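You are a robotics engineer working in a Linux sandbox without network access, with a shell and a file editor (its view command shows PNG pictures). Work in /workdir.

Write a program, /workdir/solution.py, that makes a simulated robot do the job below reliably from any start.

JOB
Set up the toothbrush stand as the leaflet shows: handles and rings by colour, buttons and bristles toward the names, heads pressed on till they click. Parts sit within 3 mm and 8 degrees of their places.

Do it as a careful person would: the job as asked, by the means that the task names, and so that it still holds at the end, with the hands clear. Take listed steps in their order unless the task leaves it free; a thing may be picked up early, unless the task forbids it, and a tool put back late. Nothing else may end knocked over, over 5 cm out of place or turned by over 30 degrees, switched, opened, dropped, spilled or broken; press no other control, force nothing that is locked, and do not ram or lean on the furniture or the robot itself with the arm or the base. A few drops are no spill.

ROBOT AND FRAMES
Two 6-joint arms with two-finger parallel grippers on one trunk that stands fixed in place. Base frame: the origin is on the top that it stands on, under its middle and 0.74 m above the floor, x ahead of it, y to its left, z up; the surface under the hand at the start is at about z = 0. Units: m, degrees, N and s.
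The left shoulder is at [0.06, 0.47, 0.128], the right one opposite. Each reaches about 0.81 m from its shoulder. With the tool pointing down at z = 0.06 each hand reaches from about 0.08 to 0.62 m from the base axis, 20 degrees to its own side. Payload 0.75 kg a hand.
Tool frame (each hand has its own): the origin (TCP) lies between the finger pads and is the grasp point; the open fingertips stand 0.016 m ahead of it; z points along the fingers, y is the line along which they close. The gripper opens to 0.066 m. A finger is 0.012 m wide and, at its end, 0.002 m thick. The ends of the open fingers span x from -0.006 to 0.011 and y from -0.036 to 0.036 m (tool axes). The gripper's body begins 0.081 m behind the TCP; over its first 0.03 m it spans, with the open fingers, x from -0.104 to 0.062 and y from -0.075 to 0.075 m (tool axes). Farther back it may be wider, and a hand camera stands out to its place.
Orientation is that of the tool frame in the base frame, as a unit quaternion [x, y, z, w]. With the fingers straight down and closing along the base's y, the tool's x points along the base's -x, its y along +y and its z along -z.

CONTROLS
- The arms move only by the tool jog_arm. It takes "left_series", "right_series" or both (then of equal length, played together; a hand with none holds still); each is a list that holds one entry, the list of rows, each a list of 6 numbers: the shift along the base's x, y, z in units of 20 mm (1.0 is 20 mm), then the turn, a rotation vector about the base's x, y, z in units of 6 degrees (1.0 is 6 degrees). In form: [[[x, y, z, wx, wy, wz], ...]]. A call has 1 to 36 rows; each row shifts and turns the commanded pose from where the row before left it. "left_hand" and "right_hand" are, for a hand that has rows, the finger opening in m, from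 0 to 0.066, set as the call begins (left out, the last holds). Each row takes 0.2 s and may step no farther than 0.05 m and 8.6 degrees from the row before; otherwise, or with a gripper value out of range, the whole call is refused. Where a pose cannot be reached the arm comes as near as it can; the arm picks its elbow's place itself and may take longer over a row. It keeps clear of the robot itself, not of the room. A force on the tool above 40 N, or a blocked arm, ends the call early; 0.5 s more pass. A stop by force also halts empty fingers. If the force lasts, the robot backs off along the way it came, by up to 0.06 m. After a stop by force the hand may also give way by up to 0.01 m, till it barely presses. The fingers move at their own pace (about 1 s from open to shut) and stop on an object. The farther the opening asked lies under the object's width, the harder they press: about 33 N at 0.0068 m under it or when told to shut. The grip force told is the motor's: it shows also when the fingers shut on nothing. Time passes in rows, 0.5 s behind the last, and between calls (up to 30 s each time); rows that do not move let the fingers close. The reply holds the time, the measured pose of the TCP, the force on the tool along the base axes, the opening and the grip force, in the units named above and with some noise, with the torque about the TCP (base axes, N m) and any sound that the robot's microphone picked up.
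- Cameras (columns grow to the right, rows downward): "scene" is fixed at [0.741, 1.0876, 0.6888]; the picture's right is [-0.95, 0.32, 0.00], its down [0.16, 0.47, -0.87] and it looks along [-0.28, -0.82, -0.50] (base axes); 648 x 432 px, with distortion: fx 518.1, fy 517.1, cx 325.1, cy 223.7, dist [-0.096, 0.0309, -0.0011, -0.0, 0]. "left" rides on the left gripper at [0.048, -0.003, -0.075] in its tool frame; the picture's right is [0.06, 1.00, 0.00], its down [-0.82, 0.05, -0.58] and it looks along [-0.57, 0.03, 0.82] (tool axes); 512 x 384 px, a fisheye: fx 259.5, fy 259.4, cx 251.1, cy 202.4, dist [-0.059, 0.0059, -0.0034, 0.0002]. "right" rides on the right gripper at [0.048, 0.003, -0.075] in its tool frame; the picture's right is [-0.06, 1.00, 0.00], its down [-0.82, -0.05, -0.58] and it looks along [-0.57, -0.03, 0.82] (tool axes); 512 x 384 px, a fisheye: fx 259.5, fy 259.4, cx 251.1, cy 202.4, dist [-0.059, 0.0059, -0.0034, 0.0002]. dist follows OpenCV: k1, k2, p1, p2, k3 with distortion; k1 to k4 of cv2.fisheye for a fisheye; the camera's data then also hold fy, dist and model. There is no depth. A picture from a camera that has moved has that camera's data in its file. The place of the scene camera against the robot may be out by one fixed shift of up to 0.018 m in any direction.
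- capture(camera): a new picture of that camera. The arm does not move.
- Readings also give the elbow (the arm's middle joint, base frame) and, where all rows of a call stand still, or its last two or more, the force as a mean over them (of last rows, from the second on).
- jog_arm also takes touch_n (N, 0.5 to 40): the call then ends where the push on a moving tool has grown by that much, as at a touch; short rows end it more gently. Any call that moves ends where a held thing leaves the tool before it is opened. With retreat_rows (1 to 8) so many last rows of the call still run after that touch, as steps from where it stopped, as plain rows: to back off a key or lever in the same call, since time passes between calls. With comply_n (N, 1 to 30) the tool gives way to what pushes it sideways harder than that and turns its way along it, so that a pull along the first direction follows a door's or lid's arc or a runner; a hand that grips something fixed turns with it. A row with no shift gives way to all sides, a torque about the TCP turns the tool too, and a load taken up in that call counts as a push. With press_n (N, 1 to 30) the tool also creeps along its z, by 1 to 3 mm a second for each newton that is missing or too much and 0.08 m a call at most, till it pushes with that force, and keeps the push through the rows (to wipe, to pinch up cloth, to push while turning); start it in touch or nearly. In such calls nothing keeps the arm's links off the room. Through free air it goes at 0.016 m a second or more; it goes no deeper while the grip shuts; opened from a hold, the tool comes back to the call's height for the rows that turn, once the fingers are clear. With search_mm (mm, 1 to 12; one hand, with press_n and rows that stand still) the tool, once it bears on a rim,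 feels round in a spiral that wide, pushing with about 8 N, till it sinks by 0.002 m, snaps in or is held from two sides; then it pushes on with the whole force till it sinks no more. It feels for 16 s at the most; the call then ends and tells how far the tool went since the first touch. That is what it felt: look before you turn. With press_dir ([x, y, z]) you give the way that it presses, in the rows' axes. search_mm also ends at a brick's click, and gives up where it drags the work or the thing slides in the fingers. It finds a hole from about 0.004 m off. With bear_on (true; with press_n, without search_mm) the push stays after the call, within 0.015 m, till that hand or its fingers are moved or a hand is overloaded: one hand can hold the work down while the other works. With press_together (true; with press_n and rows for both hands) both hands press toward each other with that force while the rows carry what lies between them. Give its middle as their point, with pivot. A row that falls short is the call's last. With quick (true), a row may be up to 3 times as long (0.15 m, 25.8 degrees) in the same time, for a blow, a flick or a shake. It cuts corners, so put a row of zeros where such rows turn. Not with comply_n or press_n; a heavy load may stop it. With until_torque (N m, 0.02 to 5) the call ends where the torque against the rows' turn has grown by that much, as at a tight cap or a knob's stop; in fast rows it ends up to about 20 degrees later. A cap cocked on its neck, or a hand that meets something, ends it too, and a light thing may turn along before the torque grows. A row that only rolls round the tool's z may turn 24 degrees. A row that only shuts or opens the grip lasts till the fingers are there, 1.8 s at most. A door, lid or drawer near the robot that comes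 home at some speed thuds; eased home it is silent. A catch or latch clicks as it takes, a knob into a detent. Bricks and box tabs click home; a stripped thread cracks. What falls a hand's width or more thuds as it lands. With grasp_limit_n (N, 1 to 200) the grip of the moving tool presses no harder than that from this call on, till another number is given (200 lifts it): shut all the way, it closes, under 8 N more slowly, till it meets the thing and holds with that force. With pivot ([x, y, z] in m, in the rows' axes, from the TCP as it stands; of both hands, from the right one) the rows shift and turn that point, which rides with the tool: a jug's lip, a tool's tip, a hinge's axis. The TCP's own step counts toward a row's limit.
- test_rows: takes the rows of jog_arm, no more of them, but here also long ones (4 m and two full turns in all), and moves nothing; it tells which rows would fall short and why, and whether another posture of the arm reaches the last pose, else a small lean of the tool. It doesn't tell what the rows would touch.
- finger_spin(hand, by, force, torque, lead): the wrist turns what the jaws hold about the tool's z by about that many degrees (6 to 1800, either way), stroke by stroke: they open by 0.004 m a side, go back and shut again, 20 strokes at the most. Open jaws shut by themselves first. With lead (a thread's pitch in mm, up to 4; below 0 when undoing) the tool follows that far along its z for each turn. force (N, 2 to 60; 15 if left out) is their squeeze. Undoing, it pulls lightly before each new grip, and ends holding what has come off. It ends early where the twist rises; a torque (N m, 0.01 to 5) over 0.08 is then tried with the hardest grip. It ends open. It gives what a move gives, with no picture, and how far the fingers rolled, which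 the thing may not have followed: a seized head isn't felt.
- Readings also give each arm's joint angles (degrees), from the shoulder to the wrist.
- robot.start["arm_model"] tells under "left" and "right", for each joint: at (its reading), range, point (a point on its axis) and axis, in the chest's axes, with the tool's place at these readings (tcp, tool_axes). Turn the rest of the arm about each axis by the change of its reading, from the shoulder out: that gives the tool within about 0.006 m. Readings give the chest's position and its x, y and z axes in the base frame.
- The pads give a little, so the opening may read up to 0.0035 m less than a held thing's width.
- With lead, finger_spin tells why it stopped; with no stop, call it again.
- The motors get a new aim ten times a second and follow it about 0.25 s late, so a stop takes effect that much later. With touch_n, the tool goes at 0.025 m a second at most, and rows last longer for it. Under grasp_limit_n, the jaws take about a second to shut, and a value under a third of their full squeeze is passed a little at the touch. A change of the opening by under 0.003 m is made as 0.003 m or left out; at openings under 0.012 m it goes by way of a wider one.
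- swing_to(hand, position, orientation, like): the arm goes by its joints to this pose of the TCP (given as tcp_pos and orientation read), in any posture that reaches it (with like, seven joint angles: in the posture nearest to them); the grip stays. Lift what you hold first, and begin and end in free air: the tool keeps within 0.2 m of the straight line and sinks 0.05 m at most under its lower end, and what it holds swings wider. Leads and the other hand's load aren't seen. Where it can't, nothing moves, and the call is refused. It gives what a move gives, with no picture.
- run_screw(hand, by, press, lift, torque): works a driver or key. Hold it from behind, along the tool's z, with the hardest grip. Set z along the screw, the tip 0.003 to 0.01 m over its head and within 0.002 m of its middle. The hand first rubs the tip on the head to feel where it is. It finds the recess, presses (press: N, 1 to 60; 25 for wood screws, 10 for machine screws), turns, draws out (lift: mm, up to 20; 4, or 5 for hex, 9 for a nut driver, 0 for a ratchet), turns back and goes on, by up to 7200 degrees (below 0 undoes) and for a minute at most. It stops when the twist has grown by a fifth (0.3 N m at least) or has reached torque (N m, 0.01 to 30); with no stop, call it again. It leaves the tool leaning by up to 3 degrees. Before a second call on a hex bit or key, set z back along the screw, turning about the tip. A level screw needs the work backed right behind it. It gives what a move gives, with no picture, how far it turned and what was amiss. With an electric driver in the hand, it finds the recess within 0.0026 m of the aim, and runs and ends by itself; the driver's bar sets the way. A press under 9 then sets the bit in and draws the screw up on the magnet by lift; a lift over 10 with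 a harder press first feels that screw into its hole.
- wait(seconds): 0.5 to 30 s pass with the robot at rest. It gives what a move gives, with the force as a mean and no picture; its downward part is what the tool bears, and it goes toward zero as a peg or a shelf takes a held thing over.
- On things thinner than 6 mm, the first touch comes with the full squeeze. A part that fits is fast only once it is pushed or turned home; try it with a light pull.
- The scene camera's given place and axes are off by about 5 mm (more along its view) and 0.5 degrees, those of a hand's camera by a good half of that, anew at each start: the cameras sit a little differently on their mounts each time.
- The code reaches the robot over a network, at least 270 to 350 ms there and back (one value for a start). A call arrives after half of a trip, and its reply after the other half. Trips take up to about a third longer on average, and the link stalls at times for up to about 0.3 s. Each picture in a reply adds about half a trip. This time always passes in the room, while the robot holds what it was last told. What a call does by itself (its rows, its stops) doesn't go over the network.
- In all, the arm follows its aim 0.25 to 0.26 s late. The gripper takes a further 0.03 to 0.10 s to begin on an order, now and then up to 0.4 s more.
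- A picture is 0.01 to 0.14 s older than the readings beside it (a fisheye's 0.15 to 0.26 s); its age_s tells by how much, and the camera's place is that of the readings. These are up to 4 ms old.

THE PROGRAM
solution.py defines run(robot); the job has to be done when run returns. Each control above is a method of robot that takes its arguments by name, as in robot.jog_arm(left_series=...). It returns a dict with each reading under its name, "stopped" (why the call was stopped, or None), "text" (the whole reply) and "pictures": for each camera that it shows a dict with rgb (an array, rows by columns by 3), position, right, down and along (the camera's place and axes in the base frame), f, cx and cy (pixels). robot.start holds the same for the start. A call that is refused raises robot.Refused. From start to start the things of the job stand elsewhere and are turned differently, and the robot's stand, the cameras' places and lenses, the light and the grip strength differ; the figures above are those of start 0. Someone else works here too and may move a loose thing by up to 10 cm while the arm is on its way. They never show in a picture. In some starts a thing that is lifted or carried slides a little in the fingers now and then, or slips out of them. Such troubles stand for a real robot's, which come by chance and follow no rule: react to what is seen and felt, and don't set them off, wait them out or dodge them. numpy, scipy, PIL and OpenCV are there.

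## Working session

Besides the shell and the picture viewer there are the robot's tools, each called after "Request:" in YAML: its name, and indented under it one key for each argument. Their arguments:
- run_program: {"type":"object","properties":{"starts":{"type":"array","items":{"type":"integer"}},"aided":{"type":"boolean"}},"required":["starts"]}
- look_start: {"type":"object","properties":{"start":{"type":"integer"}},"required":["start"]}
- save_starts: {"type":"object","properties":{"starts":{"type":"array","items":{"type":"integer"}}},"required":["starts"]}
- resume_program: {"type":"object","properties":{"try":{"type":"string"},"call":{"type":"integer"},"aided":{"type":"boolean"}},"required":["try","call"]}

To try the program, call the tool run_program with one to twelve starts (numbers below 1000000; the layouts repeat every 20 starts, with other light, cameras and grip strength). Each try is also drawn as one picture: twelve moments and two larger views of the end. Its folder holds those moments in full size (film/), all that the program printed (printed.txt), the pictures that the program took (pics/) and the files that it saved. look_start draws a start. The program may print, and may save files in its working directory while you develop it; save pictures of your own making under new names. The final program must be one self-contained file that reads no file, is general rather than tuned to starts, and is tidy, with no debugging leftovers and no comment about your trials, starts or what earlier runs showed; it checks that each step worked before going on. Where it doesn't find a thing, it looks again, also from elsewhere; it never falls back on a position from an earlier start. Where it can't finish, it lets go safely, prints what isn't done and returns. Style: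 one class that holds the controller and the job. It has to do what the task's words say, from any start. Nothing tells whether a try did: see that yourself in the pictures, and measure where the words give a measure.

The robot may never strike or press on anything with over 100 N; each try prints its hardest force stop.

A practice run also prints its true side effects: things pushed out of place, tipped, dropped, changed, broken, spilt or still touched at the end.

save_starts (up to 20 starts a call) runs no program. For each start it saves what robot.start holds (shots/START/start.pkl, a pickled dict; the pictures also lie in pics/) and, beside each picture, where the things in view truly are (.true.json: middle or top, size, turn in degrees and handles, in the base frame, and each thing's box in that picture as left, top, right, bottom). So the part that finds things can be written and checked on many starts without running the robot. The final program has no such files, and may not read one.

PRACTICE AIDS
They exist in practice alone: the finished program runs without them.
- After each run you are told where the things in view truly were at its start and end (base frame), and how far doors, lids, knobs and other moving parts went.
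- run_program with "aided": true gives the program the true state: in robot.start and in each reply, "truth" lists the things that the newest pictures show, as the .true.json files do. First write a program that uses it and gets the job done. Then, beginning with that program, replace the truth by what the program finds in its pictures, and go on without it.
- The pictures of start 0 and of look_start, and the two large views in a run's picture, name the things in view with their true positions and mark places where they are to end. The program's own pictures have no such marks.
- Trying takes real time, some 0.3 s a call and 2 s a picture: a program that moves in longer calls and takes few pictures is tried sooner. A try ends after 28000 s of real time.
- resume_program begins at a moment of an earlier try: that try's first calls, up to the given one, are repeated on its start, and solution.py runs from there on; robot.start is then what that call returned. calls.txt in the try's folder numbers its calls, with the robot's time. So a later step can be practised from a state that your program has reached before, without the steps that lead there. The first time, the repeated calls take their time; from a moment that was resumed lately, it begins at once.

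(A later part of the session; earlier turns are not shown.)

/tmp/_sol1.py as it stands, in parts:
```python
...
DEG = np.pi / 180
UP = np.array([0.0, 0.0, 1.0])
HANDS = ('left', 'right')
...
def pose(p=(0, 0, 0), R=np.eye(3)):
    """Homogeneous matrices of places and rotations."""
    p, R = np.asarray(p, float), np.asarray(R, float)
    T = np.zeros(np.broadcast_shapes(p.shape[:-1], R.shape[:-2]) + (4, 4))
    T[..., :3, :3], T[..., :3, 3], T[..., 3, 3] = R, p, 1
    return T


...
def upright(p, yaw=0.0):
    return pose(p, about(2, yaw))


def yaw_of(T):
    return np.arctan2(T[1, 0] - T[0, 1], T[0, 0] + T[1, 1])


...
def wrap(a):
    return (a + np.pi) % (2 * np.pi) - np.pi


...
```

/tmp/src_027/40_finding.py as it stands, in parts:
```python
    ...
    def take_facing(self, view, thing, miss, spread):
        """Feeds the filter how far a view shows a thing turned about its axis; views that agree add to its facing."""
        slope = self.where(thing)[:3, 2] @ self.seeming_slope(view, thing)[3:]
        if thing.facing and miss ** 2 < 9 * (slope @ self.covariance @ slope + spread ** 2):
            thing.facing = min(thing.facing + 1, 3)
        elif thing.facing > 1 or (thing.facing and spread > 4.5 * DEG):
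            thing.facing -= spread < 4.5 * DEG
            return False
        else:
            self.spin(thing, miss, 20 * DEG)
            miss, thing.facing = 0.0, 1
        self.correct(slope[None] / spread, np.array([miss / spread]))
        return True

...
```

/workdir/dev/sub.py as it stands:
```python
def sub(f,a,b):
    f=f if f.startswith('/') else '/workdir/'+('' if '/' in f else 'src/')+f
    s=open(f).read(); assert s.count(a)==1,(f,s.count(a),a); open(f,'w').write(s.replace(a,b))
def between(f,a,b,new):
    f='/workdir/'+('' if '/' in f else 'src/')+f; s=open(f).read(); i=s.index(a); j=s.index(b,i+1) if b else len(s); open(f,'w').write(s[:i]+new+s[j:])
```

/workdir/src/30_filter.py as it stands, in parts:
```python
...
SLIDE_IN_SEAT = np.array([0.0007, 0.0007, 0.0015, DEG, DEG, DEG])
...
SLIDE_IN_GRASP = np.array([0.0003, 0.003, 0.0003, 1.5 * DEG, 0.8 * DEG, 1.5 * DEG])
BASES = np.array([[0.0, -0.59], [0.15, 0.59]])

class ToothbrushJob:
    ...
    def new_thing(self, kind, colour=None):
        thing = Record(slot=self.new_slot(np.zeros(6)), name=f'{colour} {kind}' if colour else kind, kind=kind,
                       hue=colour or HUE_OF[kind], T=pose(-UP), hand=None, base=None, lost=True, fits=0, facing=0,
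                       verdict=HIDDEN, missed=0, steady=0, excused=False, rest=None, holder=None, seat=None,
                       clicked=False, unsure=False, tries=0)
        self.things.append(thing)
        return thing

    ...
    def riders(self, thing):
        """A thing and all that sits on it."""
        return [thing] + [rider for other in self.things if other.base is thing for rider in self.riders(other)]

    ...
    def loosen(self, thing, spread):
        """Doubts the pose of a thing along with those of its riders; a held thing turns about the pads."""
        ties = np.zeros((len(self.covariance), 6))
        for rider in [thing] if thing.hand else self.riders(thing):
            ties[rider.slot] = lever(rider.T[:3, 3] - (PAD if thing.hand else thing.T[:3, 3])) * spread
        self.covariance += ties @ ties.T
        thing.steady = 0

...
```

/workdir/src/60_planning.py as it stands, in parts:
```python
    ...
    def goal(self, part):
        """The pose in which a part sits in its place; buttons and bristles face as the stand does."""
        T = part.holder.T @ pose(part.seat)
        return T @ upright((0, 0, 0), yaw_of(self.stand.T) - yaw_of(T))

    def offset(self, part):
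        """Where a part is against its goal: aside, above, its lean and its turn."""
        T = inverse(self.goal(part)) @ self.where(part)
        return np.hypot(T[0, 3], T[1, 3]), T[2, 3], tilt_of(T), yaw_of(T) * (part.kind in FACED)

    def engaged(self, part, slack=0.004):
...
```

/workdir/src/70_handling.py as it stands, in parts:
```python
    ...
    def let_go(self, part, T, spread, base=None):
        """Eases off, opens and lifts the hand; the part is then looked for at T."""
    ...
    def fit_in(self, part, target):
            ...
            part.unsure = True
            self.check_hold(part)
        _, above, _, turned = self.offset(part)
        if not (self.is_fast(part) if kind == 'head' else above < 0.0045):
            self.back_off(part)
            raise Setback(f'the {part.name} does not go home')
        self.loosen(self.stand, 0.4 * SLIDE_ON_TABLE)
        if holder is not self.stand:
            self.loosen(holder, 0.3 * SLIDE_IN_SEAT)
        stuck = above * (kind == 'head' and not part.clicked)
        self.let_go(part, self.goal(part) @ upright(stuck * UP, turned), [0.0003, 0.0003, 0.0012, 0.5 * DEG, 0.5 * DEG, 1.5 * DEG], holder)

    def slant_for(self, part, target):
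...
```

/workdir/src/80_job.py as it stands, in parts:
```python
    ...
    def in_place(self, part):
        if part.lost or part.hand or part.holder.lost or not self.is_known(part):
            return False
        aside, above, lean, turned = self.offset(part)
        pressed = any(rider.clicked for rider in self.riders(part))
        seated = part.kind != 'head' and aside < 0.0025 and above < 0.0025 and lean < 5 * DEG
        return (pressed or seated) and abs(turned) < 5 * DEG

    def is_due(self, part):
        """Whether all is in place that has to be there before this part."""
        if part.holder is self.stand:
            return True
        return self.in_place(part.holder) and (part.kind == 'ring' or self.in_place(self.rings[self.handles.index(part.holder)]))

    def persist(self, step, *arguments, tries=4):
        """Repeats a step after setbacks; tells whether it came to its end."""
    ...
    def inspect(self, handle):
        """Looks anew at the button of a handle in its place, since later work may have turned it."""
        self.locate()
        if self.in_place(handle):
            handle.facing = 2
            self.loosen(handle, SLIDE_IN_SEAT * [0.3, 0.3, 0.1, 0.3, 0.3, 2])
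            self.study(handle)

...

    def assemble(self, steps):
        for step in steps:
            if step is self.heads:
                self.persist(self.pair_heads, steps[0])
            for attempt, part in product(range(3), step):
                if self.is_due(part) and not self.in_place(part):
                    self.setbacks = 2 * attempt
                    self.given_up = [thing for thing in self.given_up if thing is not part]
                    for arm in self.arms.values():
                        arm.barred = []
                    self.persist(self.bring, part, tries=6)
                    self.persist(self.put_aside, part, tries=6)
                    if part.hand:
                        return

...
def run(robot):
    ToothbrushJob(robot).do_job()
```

```bash
cd /workdir && cp -r src /tmp/src_029 && cat dev/sub.py dev/aid.py dev/trace.py dev/only_heads.py dev/only_cups.py
```

```text
def sub(f,a,b):
    f=f if f.startswith('/') else '/workdir/'+('' if '/' in f else 'src/')+f
    s=open(f).read(); assert s.count(a)==1,(f,s.count(a),a); open(f,'w').write(s.replace(a,b))
def between(f,a,b,new):
    f='/workdir/'+('' if '/' in f else 'src/')+f; s=open(f).read(); i=s.index(a); j=s.index(b,i+1) if b else len(s); open(f,'w').write(s[:i]+new+s[j:])


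# ================= development only =================
import pickle, sys, time
np.set_printoptions(precision=4, suppress=True, linewidth=170)
class Tap:
    def __init__(s, robot):
        s.r = robot; s.start = robot.start; s.Refused = robot.Refused; s.log = []; s.truth = {}; s.note(robot.start); s.tag = ''
        if len(s.start.get('pictures') or {}) < 3:
            s.start = dict(robot.wait(seconds=.5)); s.start['pictures'] = {}; s.start['truth'] = []
            for c in ('scene', 'left', 'right'):
                r = robot.capture(camera=c); s.start['pictures'][c] = r['pictures'][c]
                s.start['truth'] += [t for t in r.get('truth', []) if not any(o['name'] == t['name'] and o['centre'] == t['centre'] for o in s.start['truth'])]
    def note(s, r):
        s.last_truth = r.get('truth', [])
    def __getattr__(s, name):
        def f(**kw):
            r = getattr(s.r, name)(**kw); s.log.append((name, kw, {k: v for k, v in r.items() if k != 'pictures'}, s.tag))
            if 'truth' in r: s.note(r)
            if name == 'capture': s.picture = r['pictures'][kw['camera']]
            if name == 'jog_arm':
                extra = [l for l in r['text'].split('\n') if not l.startswith(('clock', 'left_', 'right_', 'chest', 'left joints allow', 'right joints allow', 'stops so far', 'hardest press'))]
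                if extra: LOG('   TEXT', len(s.log), extra)
            return r
        return f
_logf = open('trace.txt', 'w')
def LOG(*a):
    print(*a, file=_logf, flush=True)
KIND = {'stand': 'stand', 'handle block': 'block', 'peg board': 'board', 'leaflet': 'leaflet', 'brush handle': 'handle', 'marker ring': 'ring', 'brush head': 'head', 'rinse cup': 'cup'}
def kind_of(t):
    return next((v for k, v in KIND.items() if t['name'].endswith(k)), None)
def from_truth(job, truth):
    for t in truth:
        k = kind_of(t)
        if not k: continue
        c = np.array(t['centre']); c[2] = t['foot_top_z'][0]; T = upright(c, t['yaw'] * DEG)
        if k == 'head': T = T @ pose([0, 0.0025, 0])
        job.reset(job.new_thing(k, t['name'].split()[0] if k in ('handle', 'ring') else None), T, [.0005, .0005, .0001, .001, .001, .006])
    kinds = [t.kind for t in job.things]
    if 'block' not in kinds:
        H = [t for t in job.things if t.kind == 'handle']; P = np.array([t.T[:3, 3] for t in H]); d = np.linalg.svd(P - P.mean(0))[2][0]
        job.reset(job.new_thing('block'), upright(P.mean(0) * [1, 1, 0], np.arctan2(d[1], d[0]) + np.pi / 2), [.002] * 6)
    if 'board' not in kinds:
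        H = [t for t in job.things if t.kind == 'head']; P = np.array([t.T[:3, 3] for t in H])
        job.reset(job.new_thing('board'), upright(P.mean(0) * [1, 1, 0], yaw_of(H[0].T)) @ pose([-0.028, 0, 0]), [.002] * 6)
def tr(job, name, near=None):
    L = [t for t in job.robot.last_truth if name in t['name']]
    if near is not None: L = sorted(L, key=lambda t: np.linalg.norm(np.array(t['centre']) - near))[:1]
    return [(t['centre'], t['yaw'], t['tilt'], t['foot_top_z']) for t in L]
MM = np.array([1e3, 1e3, 1e3, 57.3, 57.3, 57.3])


# ---- dev: tracing of the whole job
import functools, traceback, os, copy
def _truth_for(job, thing):
    L = [t for t in job.robot.last_truth if kind_of(t) == thing.kind and (thing.kind not in ('handle', 'ring') or t['name'].startswith(thing.hue))]
    c = carry(job.where(thing), [0, 0, LENGTH.get(thing.kind, 0) / 2])
    return min(L, key=lambda t: np.linalg.norm(np.array(t['centre']) - c), default=None), c
def _err(job, thing):
    t, c = _truth_for(job, thing); T = job.where(thing)
    if not t: return ''
    if thing.kind == 'head': c = carry(T, [0, -.0025, .04])
    if thing.kind in SLABS: c = carry(T, [0, 0, SLABS[thing.kind][2] / 2])
    if thing.kind == 'handle': c = carry(T, [0, 0, .074])
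    if thing.kind == 'leaflet': c = c + .133 * UP
    s = 'e%s' % ((c - t['centre']) * 1e3).round().astype(int).tolist()
    if thing.kind in FACED + ('stand',): s += 'y%.0f' % (wrap(yaw_of(T) - t['yaw'] * DEG) / DEG)
    if t['tilt'] > 1 or tilt_of(T) > 2 * DEG: s += 't%.0f/%d' % (tilt_of(T) / DEG, t['tilt'])
    return s.replace(' ', '')
def _short(job, t): return (t.hue[0] if t.kind in ('handle', 'ring') else '') + t.kind[:4] + (str(job.heads.index(t)) if t.kind == 'head' else '') + '*' * bool(t.hand)
def _arg(job, a):
    if isinstance(a, str): return a
    if isinstance(a, Record) and hasattr(a, 'kind'): return _short(job, a)
    return ''
def _wrap(name, after=None):
    inner = getattr(ToothbrushJob, name)
    def f(job, *a, **k):
        if not after: LOG('%d [%ds] %s' % (len(job.robot.log), time.time() - _T0, name), *[_arg(job, x) for x in a])
        r = inner(job, *a, **k)
        if after: after(job, r, *a, **k)
        return r
    setattr(ToothbrushJob, name, f)
_T0 = time.time(); _N = [0]
for _n in ('survey', 'calibrate', 'bring', 'study', 'pick', 'let_go', 'set_down', 'fit_in', 'feel_in', 'press_home', 'recover', 'put_aside', 'confirm'): _wrap(_n)
def _plan(job, p, part, *a, **k):
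    LOG('   plan', _short(job, part), p.hand, 'final' if p.final else 'perch' if p.seated else 'relay %s' % p.target[:2, 3].round(3), 'pitch', round(np.arccos(np.clip(-p.G[2, 2], -1, 1)) / DEG * (-1 if p.G[2, 0] > 0 else 1)), 'w', p.width, 'worth %.2f' % p.worth)
_wrap('plan', _plan)
_wrap('find', lambda job, r, t, views, *a: LOG('   find', _short(job, t), r, len(views), 'score %.2f' % job._score, t.T[:3, 3].round(3), _err(job, t) if r else ''))
_wrap('search', lambda job, r, *a: setattr(job, '_score', r[1]))
def _facing(job, r, view, t, miss, spread): job._faces.append('%s:%+.0f~%.1f%s' % (_short(job, t), miss / DEG, spread / DEG, '' if r else '!'))
_wrap('take_facing', _facing)
_wrap('face_head', lambda job, r, views, h: LOG('   face_head %.2f' % r, _err(job, h)))
def _snap(job, camera):
    _N[0] += 1; os.makedirs('states', exist_ok=True)
    arms = {h: Record(**{k: v for k, v in vars(a).items() if k != 'view'}) for h, a in job.arms.items()}
    S = {k: v for k, v in vars(job).items() if k not in ('robot', 'views', 'arms', 'reading')}; S['arms'] = arms; S['reading'] = {k: v for k, v in job.reading.items() if k != 'pictures'}
    pic = dict(job.robot.picture); pic['rgb'] = cv2.imencode('.png', np.asarray(pic['rgb']))[1]
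    pickle.dump(dict(state=S, cam=camera, picture=pic, truth=job.robot.last_truth, call=len(job.robot.log)), open('states/%03d.pkl' % _N[0], 'wb'))
_wrap('capture', lambda job, v, camera: _snap(job, camera))
_track = ToothbrushJob.track
def _tracked(job, view, *wanted):
    job._faces = []
    for t in job.things: t.report = (); t.slid = None
    try: _track(job, view, *wanted)
    finally:
        out = []
        for t in job.things:
            if t.verdict != HIDDEN or t in wanted or t.hand:
                main = t in wanted or t.hand or t.kind == 'stand' or t.verdict == GONE
                rep = ','.join('%.2f' % x if i < 3 else '%d' % x for i, x in enumerate(t.report))
                out.append('%s:%s' % (_short(job, t), t.verdict[0].upper()) + ('(%s)%s' % (rep, _err(job, t)) if main else '') + ('q%.2f/%.2f' % t.slid if t.slid else ''))
        LOG('   #%d %s' % (_N[0], view.name[0]), *out, *job._faces)
ToothbrushJob.track = _tracked
def _line(job, r, hand, T, point=PAD, step=0, force=0, touching=False, **k):
    part = job.arms[hand].load
    if touching and part and job.offset(part)[0] < .01:
        o = job.offset(part); LOG('      %d touch F%d aside %s above %.1f lean %.1f yaw %.1f miss %s' % (len(job.robot.log), force, (job.aside(part)[:2] * 1e3).round(1), o[1] * 1e3, o[2] / DEG, o[3] / DEG, (job.miss(hand, T, point) * 1e3).round(1)), job.reading[hand + '_ft_force'], job.reading[hand + '_gripper_width'])
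_wrap('line', _line)
_wrap('fingers', lambda job, r, hand, w, *a: w == 0 and LOG('   shut', job.arms[hand].opening, job.reading[hand + '_finger_force']))
_study = ToothbrushJob.study
def _studied(job, part):
    _study(job, part); LOG('   in_place', _short(job, part), job.in_place(part), (np.array(job.offset(part)) * [1e3, 1e3, 57.3, 57.3]).round(1), part.facing, _err(job, part))
ToothbrushJob.study = _studied
class Abort(BaseException): pass
_SB = []
def _note(job, e):
    LOG('SETBACK', len(job.robot.log), e); _SB.append(str(e)[:40])
    if not isinstance(e, Setback): LOG(traceback.format_exc()); _SB.append('EXC')
    if len(_SB) > MAX_SETBACKS: raise Abort
ToothbrushJob.note = _note
MAX_SETBACKS = 16
def run(robot):
    robot = Tap(robot); job = ToothbrushJob(robot); job._faces = []
    try: job.do_job()
    except Abort: print('aborted')
    except Exception:
        LOG(traceback.format_exc()); print(traceback.format_exc()[-300:])
    LOG('END', len(robot.log), _N[0], '%ds' % (time.time() - _T0)); print(len(robot.log), _N[0], '%ds' % (time.time() - _T0), _SB[:6])
    pickle.dump(robot.log, open('log.pkl', 'wb'))
def _only(self):
    self.persist(self.survey)
    for hand in HANDS: self.persist(self.calibrate, hand)
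    self.steps()
    def one(part):
        self.locate()
        if not part.hand:
            self.study(part); self.pick(part, self.plan(part, 0, to_goal=False))
        self.set_down(part, self.plan(part, 0, to_goal=False).target, forced=True)
    for k, part in enumerate(self.heads + self.heads[:2]):
        if k == 3: GRIPS['head'] = GRIPS['head'][1:]
        self.persist(one, part, tries=2)
ToothbrushJob.do_job = _only
def _only(self):
    self.persist(self.survey)
    for hand in HANDS: self.persist(self.calibrate, hand)
    self.steps()
    part = self.cup
    def out():
        self.locate()
        if not part.hand:
            self.pick(part, self.plan(part, 0, to_goal=False))
        self.set_down(part, self.plan(part, 0, to_goal=False).target, forced=True)
    for k in range(3):
        part.tries = 0
        self.assemble([[part]])
        LOG('RESULT', self.in_place(part), tr(self, 'cup'))
        print(self.in_place(part), [t[3][0] for t in tr(self, 'cup')], end='; ')
        if k < 2: self.persist(out, tries=2)
ToothbrushJob.do_job = _only
```

```bash
cd /workdir && cat > /tmp/e1.py <<'EOF'
exec(open('/workdir/dev/sub.py').read())
sub('40_finding.py','''        """Feeds the filter how far a view shows a thing turned about its axis; views that agree add to its facing."""
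''','''        """Feeds the filter how far a view shows a thing turned about its axis.

        Views that agree add to its facing; only a close, square one brings that to its top of 3.
        """
''')
sub('40_finding.py',"thing.facing = min(thing.facing + 1, 3)","thing.facing = min(thing.facing + 1, max(thing.facing, 2 + (spread < 2.5 * DEG)))")
sub('70_handling.py',"""            self.loosen(holder, 0.3 * SLIDE_IN_SEAT)
        stuck = above * (kind == 'head' and not part.clicked)
        self.let_go(part, self.goal(part) @ upright(stuck * UP, turned), [0.0003, 0.0003, 0.0012, 0.5 * DEG, 0.5 * DEG, 1.5 * DEG], holder)
""","""            self.loosen(holder, JOSTLE)
        stuck = above * (kind == 'head' and not part.clicked)
        self.let_go(part, self.goal(part) @ upright(stuck * UP, turned), SLIDE_IN_RELEASE, holder)
""")
sub('30_filter.py',"BASES = np.array(","""SLIDE_IN_RELEASE = np.array([0.0003, 0.0003, 0.0012, 0.5 * DEG, 0.5 * DEG, 4 * DEG])
JOSTLE = np.array([0.0002, 0.0002, 0.0003, 0.3 * DEG, 0.3 * DEG, 2 * DEG])
BASES = np.array(""")
sub('30_filter.py',"clicked=False, unsure=False, tries=0)","clicked=False, unsure=False, tries=0, failures=0)")
sub('60_planning.py','''        """The pose in which a part sits in its place; buttons and bristles face as the stand does."""
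        T = part.holder.T @ pose(part.seat)
        return T @ upright((0, 0, 0), yaw_of(self.stand.T) - yaw_of(T))
''','''        """The pose in which a part sits in its place; buttons and bristles face as the stand does."""
        T = part.holder.T @ pose(part.seat)
        return T @ upright((0, 0, 0), yaw_of(self.stand.T) - yaw_of(T) + self.twist(part) / 2)

    def twist(self, part):
        """How far a handle is turned against a head that has clicked onto it; the two then turn as one."""
        own = yaw_of(part.rest if part.hand else part.T)
        return sum(wrap(own - yaw_of(rider.T)) for rider in self.riders(part)[1:] if rider.clicked)
''')
sub('80_job.py',"""        return (pressed or seated) and abs(turned) < 5 * DEG
""","""        allowed = 8 if part.kind == 'head' else max(6 - abs(self.twist(part)) / 2 / DEG, 2) if pressed else 3.5
        return (pressed or seated) and abs(turned) < min(allowed + 1.5 * part.failures, 8) * DEG
""")
sub('80_job.py',"self.loosen(handle, SLIDE_IN_SEAT * [0.3, 0.3, 0.1, 0.3, 0.3, 2])","self.loosen(handle, JOSTLE)")
between('80_job.py',"    def assemble(self, steps):","def run(robot):",'''    def assemble(self, parts):
        """Brings those of these parts to their places that are not there, in their order."""
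        for _, part in product(range(3), parts):
            if part.failures < 4 and self.is_due(part) and not self.in_place(part):
                if any(arm.load not in (None, part) for arm in self.arms.values()):
                    continue
                self.setbacks = 2 * part.failures
                self.given_up = [thing for thing in self.given_up if thing is not part]
                for arm in self.arms.values():
                    arm.barred = []
                self.persist(self.bring, part, tries=6)
                self.persist(self.put_aside, part, tries=6)
                part.failures += not self.in_place(part)

    def do_job(self):
        if not self.persist(self.survey):
            print('Nothing is done: the stand cannot be found.')
            return
        for hand in HANDS:
            self.persist(self.calibrate, hand)
        steps, parts = self.steps(), []
        for step in steps:
            if step is self.heads:
                self.persist(self.pair_heads, steps[0])
            parts += step
            self.assemble(parts)
        for handle in self.handles:
            self.persist(self.inspect, handle)
        self.assemble(parts)
        for hand in HANDS:
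            self.persist(self.park, hand)
        for part in parts:
            if not self.in_place(part):
                print('Not done:', part.name, '' if part.holder is self.stand else 'on the ' + part.holder.name)


''')
EOF
python3 /tmp/e1.py && dev/build.sh dev/aid.py dev/trace.py
```

```text
2687 solution.py
```

Request:
run_program:
  starts: [178,179,161,169,171,177]
  aided: true

```text
start 178: the program ran to its end; ended at 2442 s after 834 calls; force stops 0; side effects: none; picture: runs/030_start178/film.png
truly, at the start (base frame, m): toothbrush stand middle [0.481, -0.036, 0.015], turned 80.0 degrees; teal brush handle middle [0.341, -0.371, 0.08], turned 96.0 degrees; teal marker ring middle [0.491, 0.159, 0.016], turned 74.0 degrees; blue brush handle middle [0.453, -0.329, 0.08], turned 119.0 degrees; blue marker ring middle [0.331, 0.202, 0.016], turned 64.0 degrees; pink brush handle middle [0.285, -0.392, 0.08], turned 104.0 degrees; pink marker ring middle [0.635, 0.189, 0.004], turned 129.0 degrees; yellow brush handle middle [0.397, -0.35, 0.08], turned 126.0 degrees; yellow marker ring middle [0.387, 0.193, 0.016], turned -79.0 degrees; green rinse cup middle [0.498, 0.374, 0.038], turned -149.0 degrees; fresh brush head middle [0.545, 0.23, 0.052], turned 87.0 degrees; fresh brush head middle [0.485, 0.232, 0.052], turned 87.0 degrees; fresh brush head middle [0.425, 0.235, 0.052], turned 87.0 degrees; fresh brush head middle [0.365, 0.238, 0.052], turned 87.0 degrees; peg board middle [0.451, 0.206, 0.014], turned 87.0 degrees; leaflet middle [0.209, -0.05, 0.133], turned 91.0 degrees
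truly, at the end (base frame, m): toothbrush stand middle [0.481, -0.036, 0.015], turned 80.0 degrees; teal brush handle middle [0.459, -0.159, 0.084], turned 77.0 degrees; teal marker ring middle [0.459, -0.159, 0.132], turned 89.0 degrees; blue brush handle middle [0.469, -0.106, 0.084], turned 81.0 degrees; blue marker ring middle [0.469, -0.106, 0.132], turned 76.0 degrees; pink brush handle middle [0.479, -0.051, 0.084], turned 80.0 degrees; pink marker ring middle [0.479, -0.051, 0.132], turned 168.0 degrees; yellow brush handle middle [0.488, 0.004, 0.084], turned 80.0 degrees; yellow marker ring middle [0.489, 0.004, 0.132], turned 135.0 degrees; green rinse cup middle [0.502, 0.074, 0.048], turned -107.0 degrees; fresh brush head middle [0.461, -0.16, 0.178], turned 80.0 degrees; fresh brush head middle [0.481, -0.051, 0.178], turned 79.0 degrees; fresh brush head middle [0.471, -0.106, 0.178], turned 79.0 degrees; fresh brush head middle [0.49, 0.003, 0.178], turned 80.0 degrees; handle block middle [0.372, -0.359, 0.012], turned 110.0 degrees
834 244 1950s []

start 179: the program ran to its end; ended at 2735 s after 897 calls; force stops 0; side effects: none; picture: runs/030_start179/film.png
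truly, at the start (base frame, m): toothbrush stand middle [0.446, -0.11, 0.015], turned 102.0 degrees; teal brush handle middle [0.325, -0.352, 0.08], turned 68.0 degrees; teal marker ring middle [0.577, 0.059, 0.004], turned -11.0 degrees; blue brush handle middle [0.444, -0.37, 0.08], turned 91.0 degrees; blue marker ring middle [0.303, 0.109, 0.004], turned -69.0 degrees; pink brush handle middle [0.266, -0.344, 0.08], turned 76.0 degrees; pink marker ring middle [0.553, 0.168, 0.016], turned -101.0 degrees; yellow brush handle middle [0.384, -0.361, 0.08], turned 98.0 degrees; yellow marker ring middle [0.545, 0.129, 0.004], turned 177.0 degrees; green rinse cup middle [0.436, 0.381, 0.038], turned -137.0 degrees; fresh brush head middle [0.558, 0.248, 0.052], turned 94.0 degrees; fresh brush head middle [0.498, 0.245, 0.052], turned 94.0 degrees; fresh brush head middle [0.438, 0.241, 0.052], turned 94.0 degrees; fresh brush head middle [0.378, 0.237, 0.052], turned 94.0 degrees; leaflet middle [0.16, -0.046, 0.133], turned 89.0 degrees; peg board middle [0.468, 0.214, 0.014], turned 94.0 degrees
truly, at the end (base frame, m): toothbrush stand middle [0.446, -0.11, 0.015], turned 102.0 degrees; teal brush handle middle [0.472, -0.233, 0.084], turned 101.0 degrees; teal marker ring middle [0.472, -0.232, 0.132], turned 28.0 degrees; blue brush handle middle [0.46, -0.179, 0.084], turned 100.0 degrees; blue marker ring middle [0.46, -0.179, 0.132], turned -176.0 degrees; pink brush handle middle [0.448, -0.125, 0.084], turned 102.0 degrees; pink marker ring middle [0.449, -0.124, 0.132], turned 160.0 degrees; yellow brush handle middle [0.436, -0.071, 0.084], turned 102.0 degrees; yellow marker ring middle [0.436, -0.071, 0.132], turned 115.0 degrees; green rinse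 cup middle [0.422, -0.001, 0.048], turned -174.0 degrees; fresh brush head middle [0.439, -0.071, 0.178], turned 102.0 degrees; fresh brush head middle [0.463, -0.179, 0.178], turned 102.0 degrees; fresh brush head middle [0.45, -0.124, 0.178], turned 103.0 degrees; fresh brush head middle [0.474, -0.232, 0.178], turned 103.0 degrees; handle block middle [0.355, -0.357, 0.012], turned 82.0 degrees
897 274 2059s ['something is not where it was', 'something is not where it was', 'the yellow ring is not where it seemed t', 'the yellow ring cannot be made out', 'something is not where it was', 'the yellow ring cannot be made out']

start 161: the program ran to its end; ended at 1863 s after 637 calls; force stops 0; side effects: none; picture: runs/030_start161/film.png
truly, at the start (base frame, m): toothbrush stand middle [0.134, 0.042, 0.015], turned 101.0 degrees; teal brush handle middle [0.307, 0.331, 0.08], turned -97.0 degrees; teal marker ring middle [0.056, -0.173, 0.016], turned -89.0 degrees; blue brush handle middle [0.188, 0.317, 0.08], turned -74.0 degrees; blue marker ring middle [0.233, -0.079, 0.004], turned -39.0 degrees; pink brush handle middle [0.366, 0.338, 0.08], turned -89.0 degrees; pink marker ring middle [0.02, -0.147, 0.016], turned -122.0 degrees; yellow brush handle middle [0.247, 0.324, 0.08], turned -67.0 degrees; yellow marker ring middle [0.153, -0.155, 0.016], turned -172.0 degrees; green rinse cup middle [0.3, -0.257, 0.038], turned -171.0 degrees; fresh brush head middle [-0.006, -0.229, 0.052], turned -89.0 degrees; fresh brush head middle [0.054, -0.228, 0.052], turned -89.0 degrees; fresh brush head middle [0.114, -0.227, 0.052], turned -89.0 degrees; fresh brush head middle [0.174, -0.226, 0.052], turned -89.0 degrees; leaflet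 middle [0.441, 0.048, 0.133], turned -89.0 degrees; handle block middle [0.277, 0.328, 0.012], turned -83.0 degrees
truly, at the end (base frame, m): toothbrush stand middle [0.134, 0.042, 0.015], turned 101.0 degrees; teal brush handle middle [0.159, -0.081, 0.084], turned 103.0 degrees; teal marker ring middle [0.159, -0.081, 0.132], turned 38.0 degrees; blue brush handle middle [0.148, -0.026, 0.084], turned 100.0 degrees; blue marker ring middle [0.148, -0.026, 0.132], turned -9.0 degrees; pink brush handle middle [0.137, 0.028, 0.084], turned 104.0 degrees; pink marker ring middle [0.138, 0.028, 0.132], turned -11.0 degrees; yellow brush handle middle [0.126, 0.082, 0.084], turned 101.0 degrees; yellow marker ring middle [0.126, 0.082, 0.132], turned 95.0 degrees; green rinse cup middle [0.112, 0.152, 0.048], turned -151.0 degrees; fresh brush head middle [0.161, -0.081, 0.178], turned 103.0 degrees; fresh brush head middle [0.15, -0.025, 0.178], turned 101.0 degrees; fresh brush head middle [0.128, 0.082, 0.178], turned 102.0 degrees; fresh brush head middle [0.139, 0.028, 0.178], turned 101.0 degrees
637 179 1532s []

start 169: the program ran to its end; ended at 2830 s after 925 calls; force stops 0; side effects: none; picture: runs/030_start169/film.png
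truly, at the start (base frame, m): toothbrush stand middle [0.412, -0.074, 0.015], turned 122.0 degrees; teal brush handle middle [0.336, -0.421, 0.08], turned 77.0 degrees; teal marker ring middle [0.475, 0.147, 0.016], turned 25.0 degrees; blue brush handle middle [0.456, -0.419, 0.08], turned 100.0 degrees; blue marker ring middle [0.135, 0.119, 0.004], turned -113.0 degrees; pink brush handle middle [0.276, -0.421, 0.08], turned 85.0 degrees; pink marker ring middle [0.544, 0.134, 0.016], turned -92.0 degrees; yellow brush handle middle [0.396, -0.42, 0.08], turned 107.0 degrees; yellow marker ring middle [0.363, 0.158, 0.016], turned -91.0 degrees; green rinse cup middle [0.249, 0.264, 0.038], turned 31.0 degrees; fresh brush head middle [0.52, 0.196, 0.052], turned 91.0 degrees; fresh brush head middle [0.46, 0.194, 0.052], turned 91.0 degrees; fresh brush head middle [0.4, 0.193, 0.052], turned 91.0 degrees; fresh brush head middle [0.34, 0.191, 0.052], turned 91.0 degrees; leaflet middle [0.171, -0.138, 0.133], turned 92.0 degrees; peg board middle [0.429, 0.166, 0.014], turned 91.0 degrees
truly, at the end (base frame, m): toothbrush stand middle [0.412, -0.074, 0.015], turned 122.0 degrees; teal brush handle middle [0.478, -0.18, 0.084], turned 122.0 degrees; teal marker ring middle [0.479, -0.18, 0.132], turned 175.0 degrees; blue brush handle middle [0.45, -0.133, 0.084], turned 123.0 degrees; blue marker ring middle [0.45, -0.134, 0.132], turned 72.0 degrees; pink brush handle middle [0.42, -0.086, 0.084], turned 124.0 degrees; pink marker ring middle [0.419, -0.086, 0.132], turned -180.0 degrees; yellow brush handle middle [0.391, -0.041, 0.084], turned 125.0 degrees; yellow marker ring middle [0.39, -0.04, 0.132], turned 94.0 degrees; green rinse cup middle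 [0.352, 0.02, 0.048], turned 113.0 degrees; fresh brush head middle [0.48, -0.179, 0.178], turned 123.0 degrees; fresh brush head middle [0.451, -0.132, 0.178], turned 124.0 degrees; fresh brush head middle [0.422, -0.085, 0.178], turned 122.0 degrees; fresh brush head middle [0.393, -0.039, 0.178], turned 121.0 degrees; handle block middle [0.366, -0.42, 0.012], turned 91.0 degrees
925 269 2245s ['no room to work on the head']

start 171: the program ran to its end; ended at 1755 s after 597 calls; force stops 0; side effects: none; picture: runs/030_start171/film.png
truly, at the start (base frame, m): toothbrush stand middle [0.171, -0.017, 0.015], turned -96.0 degrees; teal brush handle middle [0.174, 0.231, 0.08], turned -122.0 degrees; teal marker ring middle [0.12, -0.278, 0.016], turned -90.0 degrees; blue brush handle middle [0.06, 0.268, 0.08], turned -99.0 degrees; blue marker ring middle [0.27, -0.091, 0.004], turned -166.0 degrees; pink brush handle middle [0.231, 0.212, 0.08], turned -114.0 degrees; pink marker ring middle [0.174, -0.223, 0.004], turned -54.0 degrees; yellow brush handle middle [0.117, 0.25, 0.08], turned -92.0 degrees; yellow marker ring middle [0.299, -0.204, 0.004], turned 170.0 degrees; green rinse cup middle [0.242, -0.455, 0.038], turned 162.0 degrees; fresh brush head middle [0.058, -0.333, 0.052], turned -90.0 degrees; fresh brush head middle [0.118, -0.333, 0.052], turned -90.0 degrees; fresh brush head middle [0.178, -0.333, 0.052], turned -90.0 degrees; fresh brush head middle [0.238, -0.333, 0.052], turned -90.0 degrees; handle block middle [0.146, 0.24, 0.012], turned -108.0 degrees; peg board middle [0.15, -0.305, 0.014], turned -90.0 degrees
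truly, at the end (base frame, m): toothbrush stand middle [0.171, -0.017, 0.015], turned -96.0 degrees; teal brush handle middle [0.184, 0.107, 0.084], turned -96.0 degrees; teal marker ring middle [0.184, 0.108, 0.132], turned 46.0 degrees; blue brush handle middle [0.178, 0.054, 0.084], turned -95.0 degrees; blue marker ring middle [0.178, 0.053, 0.132], turned -43.0 degrees; pink brush handle middle [0.172, -0.002, 0.084], turned -96.0 degrees; pink marker ring middle [0.173, -0.002, 0.132], turned -120.0 degrees; yellow brush handle middle [0.166, -0.057, 0.084], turned -96.0 degrees; yellow marker ring middle [0.166, -0.058, 0.132], turned -130.0 degrees; green rinse cup middle [0.242, -0.455, 0.038], turned 162.0 degrees; fresh brush head middle [0.209, -0.184, 0.006], turned -112.0 degrees; fresh brush head middle [0.165, -0.056, 0.179], turned -93.0 degrees; fresh brush head middle [0.182, 0.108, 0.178], turned -97.0 degrees; fresh brush head middle [0.17, -0.002, 0.178], turned -95.0 degrees; leaflet middle [0.451, -0.096, 0.133], turned -93.0 degrees; peg board middle [0.145, -0.313, 0.014], turned -90.0 degrees
aborted
597 174 1401s ['something is not where it was', 'no way to handle the head', 'no way to handle the head', 'no way to handle the head', 'no way to handle the head', 'no way to handle the head']

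start 177: the program ran to its end; ended at 3189 s after 1134 calls; force stops 0; side effects: none; picture: runs/030_start177/film.png
truly, at the start (base frame, m): toothbrush stand middle [0.384, -0.036, 0.015], turned 88.0 degrees; teal brush handle middle [0.423, -0.306, 0.08], turned 89.0 degrees; teal marker ring middle [0.487, 0.095, 0.004], turned 141.0 degrees; blue brush handle middle [0.54, -0.278, 0.08], turned 112.0 degrees; blue marker ring middle [0.298, 0.168, 0.004], turned 169.0 degrees; pink brush handle middle [0.364, -0.32, 0.08], turned 97.0 degrees; pink marker ring middle [0.49, 0.154, 0.004], turned -121.0 degrees; yellow brush handle middle [0.481, -0.292, 0.08], turned 119.0 degrees; yellow marker ring middle [0.34, 0.262, 0.016], turned -18.0 degrees; green rinse cup middle [0.315, 0.458, 0.038], turned 43.0 degrees; fresh brush head middle [0.501, 0.3, 0.052], turned 87.0 degrees; fresh brush head middle [0.441, 0.304, 0.052], turned 87.0 degrees; fresh brush head middle [0.381, 0.308, 0.052], turned 87.0 degrees; fresh brush head middle [0.321, 0.311, 0.052], turned 87.0 degrees; leaflet middle [0.186, -0.125, 0.133], turned 88.0 degrees; peg board middle [0.407, 0.278, 0.014], turned 87.0 degrees
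truly, at the end (base frame, m): toothbrush stand middle [0.384, -0.036, 0.015], turned 88.0 degrees; teal brush handle middle [0.381, -0.161, 0.084], turned 85.0 degrees; teal marker ring middle [0.381, -0.161, 0.132], turned 55.0 degrees; blue brush handle middle [0.383, -0.106, 0.084], turned 79.0 degrees; blue marker ring middle [0.383, -0.106, 0.132], turned -70.0 degrees; pink brush handle middle [0.384, -0.051, 0.084], turned 86.0 degrees; pink marker ring middle [0.385, -0.051, 0.132], turned 155.0 degrees; yellow brush handle middle [0.385, 0.004, 0.084], turned 90.0 degrees; yellow marker ring middle [0.385, 0.004, 0.132], turned -162.0 degrees; green rinse cup middle [0.388, 0.075, 0.048], turned -139.0 degrees; fresh brush head middle [0.383, -0.161, 0.178], turned 88.0 degrees; fresh brush head middle [0.385, -0.106, 0.178], turned 87.0 degrees; fresh brush head middle [0.387, 0.004, 0.178], turned 88.0 degrees; fresh brush head middle [0.387, -0.051, 0.178], turned 86.0 degrees; peg board middle [0.401, 0.279, 0.014], turned 87.0 degrees; leaflet middle [0.186, -0.125, 0.133], turned 88.0 degrees
aborted
1134 321 2631s ["something is in the right hand's way", "something is in the right hand's way", "something is in the right hand's way", "something is in the right hand's way", "something is in the right hand's way", "something is in the right hand's way"]
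```

```bash
cd /workdir; grep -n "SETBACK\|plan \|in_place\|TEXT" runs/030_start171/trace.txt | cut -c1-130 | tail -42
```

```text
390:   in_place head1 False [ 204.1 -132.8   91.3  148.2] 0 e[-9,-1,-1]y164t91/91
391:SETBACK 502 no way to handle the head
395:   in_place head1 False [ 204.1 -132.8   91.3  148.2] 0 e[-9,-1,-1]y164t91/91
396:SETBACK 502 no way to handle the head
400:   in_place head1 False [ 204.1 -132.8   91.3  148.2] 0 e[-9,-1,-1]y164t91/91
401:SETBACK 502 no way to handle the head
405:   in_place head1 False [ 204.1 -132.8   91.3  148.2] 0 e[-9,-1,-1]y164t91/91
406:SETBACK 502 no way to handle the head
410:   in_place head1 False [ 204.1 -132.8   91.3  148.2] 0 e[-9,-1,-1]y164t91/91
411:SETBACK 502 no way to handle the head
416:   in_place head2 False [ 343.7 -128.1    0.2    4.9] 2 e[-12,0,0]y-1
417:   plan head2 right final pitch 10 w 0.011 worth 1.50
424:   plan head2* right final pitch 10 w None worth 1.10
445:   TEXT 543 ['heard: snap']
453:   in_place head2 True [ 0.1 -0.6  1.5  0.2] 3 e[-7,1,0]y-1t2/2
457:   in_place head3 False [ 289.4 -127.6    0.3    4.7] 3 e[-12,1,0]y0
458:   plan head3 right final pitch 20 w 0.011 worth 1.45
465:   plan head3* right final pitch 21 w None worth 1.10
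484:   TEXT 591 ['heard: snap']
491:   in_place head3 True [ 0.3 -1.5  1.5  1.2] 3 e[-9,1,-2]y-2
495:   in_place head1 False [ 204.7 -131.8   91.6  148.7] 0 e[-9,0,0]y164t91/91
496:SETBACK 597 no way to handle the head
500:   in_place head1 False [ 204.7 -131.8   91.6  148.7] 0 e[-9,0,0]y164t91/91
501:SETBACK 597 no way to handle the head
505:   in_place head1 False [ 204.7 -131.8   91.6  148.7] 0 e[-9,0,0]y164t91/91
506:SETBACK 597 no way to handle the head
510:   in_place head1 False [ 204.7 -131.8   91.6  148.7] 0 e[-9,0,0]y164t91/91
511:SETBACK 597 no way to handle the head
515:   in_place head1 False [ 204.7 -131.8   91.6  148.7] 0 e[-9,0,0]y164t91/91
516:SETBACK 597 no way to handle the head
520:   in_place head1 False [ 204.7 -131.8   91.6  148.7] 0 e[-9,0,0]y164t91/91
521:SETBACK 597 no way to handle the head
525:   in_place head1 False [ 204.7 -131.8   91.6  148.7] 0 e[-9,0,0]y164t91/91
526:SETBACK 597 no way to handle the head
530:   in_place head1 False [ 204.7 -131.8   91.6  148.7] 0 e[-9,0,0]y164t91/91
531:SETBACK 597 no way to handle the head
535:   in_place head1 False [ 204.7 -131.8   91.6  148.7] 0 e[-9,0,0]y164t91/91
536:SETBACK 597 no way to handle the head
540:   in_place head1 False [ 204.7 -131.8   91.6  148.7] 0 e[-9,0,0]y164t91/91
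541:SETBACK 597 no way to handle the head
545:   in_place head1 False [ 204.7 -131.8   91.6  148.7] 0 e[-9,0,0]y164t91/91
546:SETBACK 597 no way to handle the head
```

```bash
cd /workdir && grep -n "SETBACK\|plan \|in_place\|TEXT" runs/030_start177/trace.txt | cut -c1-130 | grep -v ring | tail -100
```

```text
110:   plan phand right final pitch 15 w 0.028 worth 1.50
117:   plan phand* right final pitch 13 w None worth 1.10
135:   in_place phand True [ 0.7  0.2  0.1 -1.8] 3 e[3,3,0]y1
146:   in_place bhand False [233.3  -3.3   0.1  31.4] 2 e[4,4,1]y8
147:   plan bhand right final pitch 15 w 0.028 worth 1.50
154:   plan bhand* right final pitch 15 w None worth 1.10
170:   in_place bhand False [ 0.4 -0.1  0.1 -5.3] 3 e[3,3,0]y3
171:   plan bhand right final pitch 15 w 0.028 worth 1.50
178:   plan bhand* right final pitch 14 w None worth 1.10
187:   in_place bhand True [ 0.4 -0.5  0.2 -1.8] 3 e[3,4,0]y2
191:   in_place thand False [151.2  -4.    0.2   2.5] 3 e[3,3,1]y2
192:   plan thand right final pitch 15 w 0.028 worth 1.50
199:   plan thand* right final pitch 14 w None worth 1.10
217:   in_place thand False [ 0.6 -0.3  0.4 -9. ] 3 e[3,3,0]y3
218:   plan thand right final pitch 15 w 0.028 worth 1.50
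225:   plan thand* right final pitch 13 w None worth 1.10
234:   in_place thand True [ 0.2 -0.8  0.4 -2.7] 3 e[2,4,0]y1
416:   in_place head0 False [ 303.6 -126.3    0.5   -1. ] 2 e[-2,2,0]y2
417:   plan head0 left final pitch 40 w 0.011 worth 1.34
424:   plan head0* left final pitch 38 w None worth 1.10
443:   TEXT 613 ['heard: snap']
451:   in_place head0 True [ 0.2 -1.4  1.  -0. ] 3 e[1,2,0]y1t1/2
455:   in_place head1 False [ 370.9 -127.1    0.3   -1.3] 3 e[-1,2,0]y2
456:   plan head1 left final pitch 60 w 0.011 worth 1.08
463:   plan head1* left final pitch 59 w None worth 1.10
482:   TEXT 659 ['heard: snap']
490:   in_place head1 True [ 0.2 -1.1  0.7 -3.3] 3 e[2,3,0]y-1
496:   in_place head2 False [ 416.6 -126.2    0.4   -2.6] 2 e[-1,4,0]y-1
497:   plan head2 left relay [ 0.31 -0.17] pitch 40 w 0.011 worth 0.44
504:   plan head2* left relay [ 0.32 -0.15] pitch 38 w None worth 0.31
514:   in_place head2 False [  78.1 -139.2    0.1  -72.5] 3 e[3,3,0]y1
515:   plan head2 right final pitch 20 w 0.011 worth 1.43
520:SETBACK 719 something is in the right hand's way
524:   in_place head2 False [  78.7 -139.2    0.1  -72.7] 3 e[3,2,0]y1
525:   plan head2 right final pitch 20 w 0.011 worth 1.56
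530:SETBACK 732 something is in the right hand's way
534:   in_place head2 False [  78.8 -139.3    0.2  -73.7] 3 e[3,2,0]y0
535:   plan head2 right final pitch 20 w 0.011 worth 1.59
540:SETBACK 745 something is in the right hand's way
544:   in_place head2 False [  79.  -139.2    0.2  -73.7] 3 e[3,2,0]y0
545:   plan head2 right final pitch 20 w 0.011 worth 1.75
550:SETBACK 758 something is in the right hand's way
554:   in_place head2 False [  79.1 -139.3    0.2  -73.3] 3 e[3,2,0]y1
555:   plan head2 right final pitch 20 w 0.011 worth 1.86
560:SETBACK 771 something is in the right hand's way
564:   in_place head2 False [  79.1 -139.2    0.3  -73.1] 3 e[3,2,0]y1
565:   plan head2 right final pitch 30 w 0.011 worth 1.66
570:SETBACK 784 something is in the right hand's way
575:   in_place head3 False [ 478.  -124.6    0.3   -1.6] 2 e[-1,3,1]y0
576:   plan head3 left relay [ 0.32 -0.1 ] pitch 30 w 0.011 worth 0.41
583:   plan head3* left relay [0.32 0.06] pitch 28 w None worth 0.26
593:   in_place head3 False [ 228.1 -137.8    0.3   59.8] 3 e[2,2,0]y2
594:   plan head3 right final pitch 30 w 0.011 worth 1.03
601:   plan head3* right final pitch 29 w None worth 1.10
618:   TEXT 855 ['heard: snap']
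625:   in_place head3 True [ 0.1 -1.7  0.7 -0.2] 3 e[3,3,-1]y0
629:   in_place head2 False [  79.  -139.4    0.2  -73.1] 3 e[3,2,0]y1
630:   plan head2 right final pitch 20 w 0.011 worth 1.53
635:SETBACK 875 something is in the right hand's way
639:   in_place head2 False [  79.4 -139.4    0.3  -73. ] 3 e[3,2,0]y1
640:   plan head2 right final pitch 20 w 0.011 worth 1.82
645:SETBACK 889 something is in the right hand's way
649:   in_place head2 False [  79.5 -139.5    0.3  -73. ] 3 e[3,2,0]y1
650:   plan head2 right final pitch 30 w 0.011 worth 1.60
655:SETBACK 902 something is in the right hand's way
659:   in_place head2 False [  79.7 -139.5    0.3  -72.9] 3 e[3,2,0]y1
660:   plan head2 right final pitch 20 w 0.011 worth 1.90
665:SETBACK 915 something is in the right hand's way
669:   in_place head2 False [  79.8 -139.5    0.3  -72.7] 3 e[3,2,0]y1
670:   plan head2 right final pitch 20 w 0.011 worth 1.92
675:SETBACK 929 something is in the right hand's way
679:   in_place head2 False [  79.9 -139.5    0.3  -72.7] 3 e[3,2,0]y1
680:   plan head2 right final pitch 30 w 0.011 worth 2.00
685:SETBACK 942 something is in the right hand's way
689:   in_place head2 False [  80.  -139.5    0.3  -72.7] 3 e[3,2,0]y1
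690:   plan head2 right final pitch 20 w 0.011 worth 2.00
695:SETBACK 954 something is in the right hand's way
699:   in_place head2 False [  80.1 -139.5    0.3  -72.7] 3 e[3,2,0]y1
700:   plan head2 right final pitch 30 w 0.011 worth 1.57
705:SETBACK 967 something is in the right hand's way
709:   in_place head2 False [  80.2 -139.5    0.3  -72.7] 3 e[3,2,0]y1
710:   plan head2 right final pitch 30 w 0.011 worth 2.14
715:SETBACK 980 something is in the right hand's way
719:   in_place head2 False [  80.3 -139.4    0.3  -72.7] 3 e[3,2,0]y1
720:   plan head2 right final pitch 40 w 0.011 worth 1.85
727:   plan head2* right final pitch 41 w None worth 1.36
748:   TEXT 1021 ['heard: snap']
756:   in_place head2 True [ 0.1 -1.   0.2 -1.1] 3 e[2,3,0]y1
760:   in_place cup False [391.1  -8.7   0.5  -0. ] 0 e[-4,4,1]
761:   plan cup left final pitch 15 w 0.051 worth 1.49
768:   plan cup* left final pitch 13 w None worth 1.10
798:   in_place cup True [0.2 0.7 0.1 0. ] 0 e[1,3,1]
802:   in_place thand True [ 1.5 -0.4  0.9 -2.2] 3 e[3,2,0]y1
806:   in_place bhand False [ 0.5 -0.1  0.3 -6.1] 3 e[2,3,1]y1
820:   in_place phand True [ 0.6 -0.1  0.1 -1. ] 2 e[2,3,1]y2
823:   in_place yhand True [ 0.8  0.1  0.5 -0.2] 3 e[2,3,1]y0
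826:   in_place bhand False [ 1.1 -0.   0.4 -6. ] 3 e[3,2,1]y1
827:SETBACK 1134 no way to handle the blue handle
831:   in_place bhand False [ 1.1 -0.   0.4 -6. ] 3 e[3,2,1]y1
832:SETBACK 1134 no way to handle the blue handle
```

```bash
cd /workdir && sed -n 355,392p runs/030_start171/trace.txt | cut -c1-230
```

```text
      450 touch F0 aside [ 0.6 -0.6] above -0.1 lean 0.6 yaw -0.0 miss [0.1 0.2 0.1] [-1.2, -1.1, 1.5] 0.0099
   #134 l stan:F(0.48,1.00,1.00,119,1)e[-8,1,0]y-0 leaf:T boar:F bloc:F head0:F head0:-2~2.0
453 [1022s] study head0
   #135 l stan:F(0.34,1.00,1.00,109,0)e[-8,1,0]y-0 boar:T bloc:F bhand:F phand:F bring:F pring:F head0:F(0.95,0.79)e[-6,1,-1]y-1 head0:+1~2.0
   in_place head0 True [ 0.1 -1.4  0.2 -1.4] 3 e[-6,1,-1]y-1
456 [1030s] put_aside head0
456 [1030s] bring head1
456 [1030s] study head1
   #136 r boar:F cup:F head1:F(0.81,0.43)e[-12,2,0]y0 head1:-1~2.0
   #137 r stan:F(0.23,1.00,1.00,71,2)e[-8,1,0]y-0 leaf:T boar:F head3:F head1:F(0.85,0.67)e[-11,2,0]y-1 head1:-2~2.0
   in_place head1 False [ 410.5 -128.1    0.1    6.9] 2 e[-11,2,0]y-1
   plan head1 right final pitch -50 w 0.011 worth 0.58
461 [1042s] pick head1 
   #138 r stan:F(0.46,1.00,1.00,111,0)e[-8,1,0]y-0 leaf:T boar:F head3:F head1:F(0.89,0.45)e[-11,2,0]y-1 head1:+0~2.0 head3:-2~2.0
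   #139 r stan:F(0.38,1.00,1.00,104,1)e[-8,1,0]y-0 leaf:T boar:F head3:F head1:F(0.87,0.57)e[-12,2,0]y-1 head2:F head1:-1~2.0 head3:-0~2.0
   #140 r stan:F(0.35,1.00,1.00,98,1)e[-8,1,0]y-0 boar:F head3:F head1:T(1.00,0.99,0.70,46,-1)e[-12,2,0]y-1 head2:F head3:-1~2.0
   shut 0.01 26.4
   #141 r stan:F(0.36,1.00,1.00,96,4)e[-8,1,0]y-0 leaf:T boar:F head3:F head1*:F(0.51,0.98,0.72,39,9)e[-11,2,0]y0t2/2q0.61/0.00 head2:F head3:-2~2.0
   plan head1* right relay [ 0.26 -0.14] pitch -49 w None worth 0.62
476 [1070s] set_down head1* 
   #142 r stan:F(0.29,1.00,0.96,64,1)e[-8,1,0]y-1 phand:F yhand:F pring:F yring:F head1*:F(0.45,0.98,0.82,46,1)e[-9,0,-1]y0t1/2q0.62/0.00
   #143 l boar:F head1*:F(0.52,1.00,1.00,63,1)e[-9,0,0]y0t2/2q0.97/0.00
   #144 r stan:F(0.28,1.00,0.93,63,1)e[-8,1,0]y-1 phand:F yhand:F head1*:H()e[-9,0,1]y1
491 [1120s] let_go head1*  
   shut 0.0108 3.3
   #145 r stan:F(0.27,1.00,1.00,51,2)e[-8,0,0]y-1 phand:F yhand:F pring:F yring:F head1:G(1.00,0.00)e[51,40,34]y102t0/91
496 [1127s] study head1
   #146 r stan:F(0.27,1.00,0.97,61,12)e[-7,0,0]y-1 yhand:F head1:G(1.00,0.00)e[51,40,34]y102t0/91
SETBACK 498 something is not where it was
498 [1131s] recover
498 [1131s] bring head1
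   find head1 True 1 score 0.89 [ 0.213 -0.147  0.007] e[-9,-1,0]y163t90/91
498 [1131s] study head1
   #147 r stan:F(0.28,1.00,1.00,75,1)e[-7,0,0]y-1 yhand:F head1:F(0.88,1.00,0.86,103,1)e[-10,-1,-1]y163t91/91
   #148 r stan:F(0.25,1.00,1.00,81,10)e[-7,0,0]y-1 boar:F head1:F(0.58,0.99,0.78,78,5)e[-9,-1,-1]y164t91/91 head2:F
   in_place head1 False [ 204.1 -132.8   91.3  148.2] 0 e[-9,-1,-1]y164t91/91
SETBACK 502 no way to handle the head
502 [1139s] recover
```

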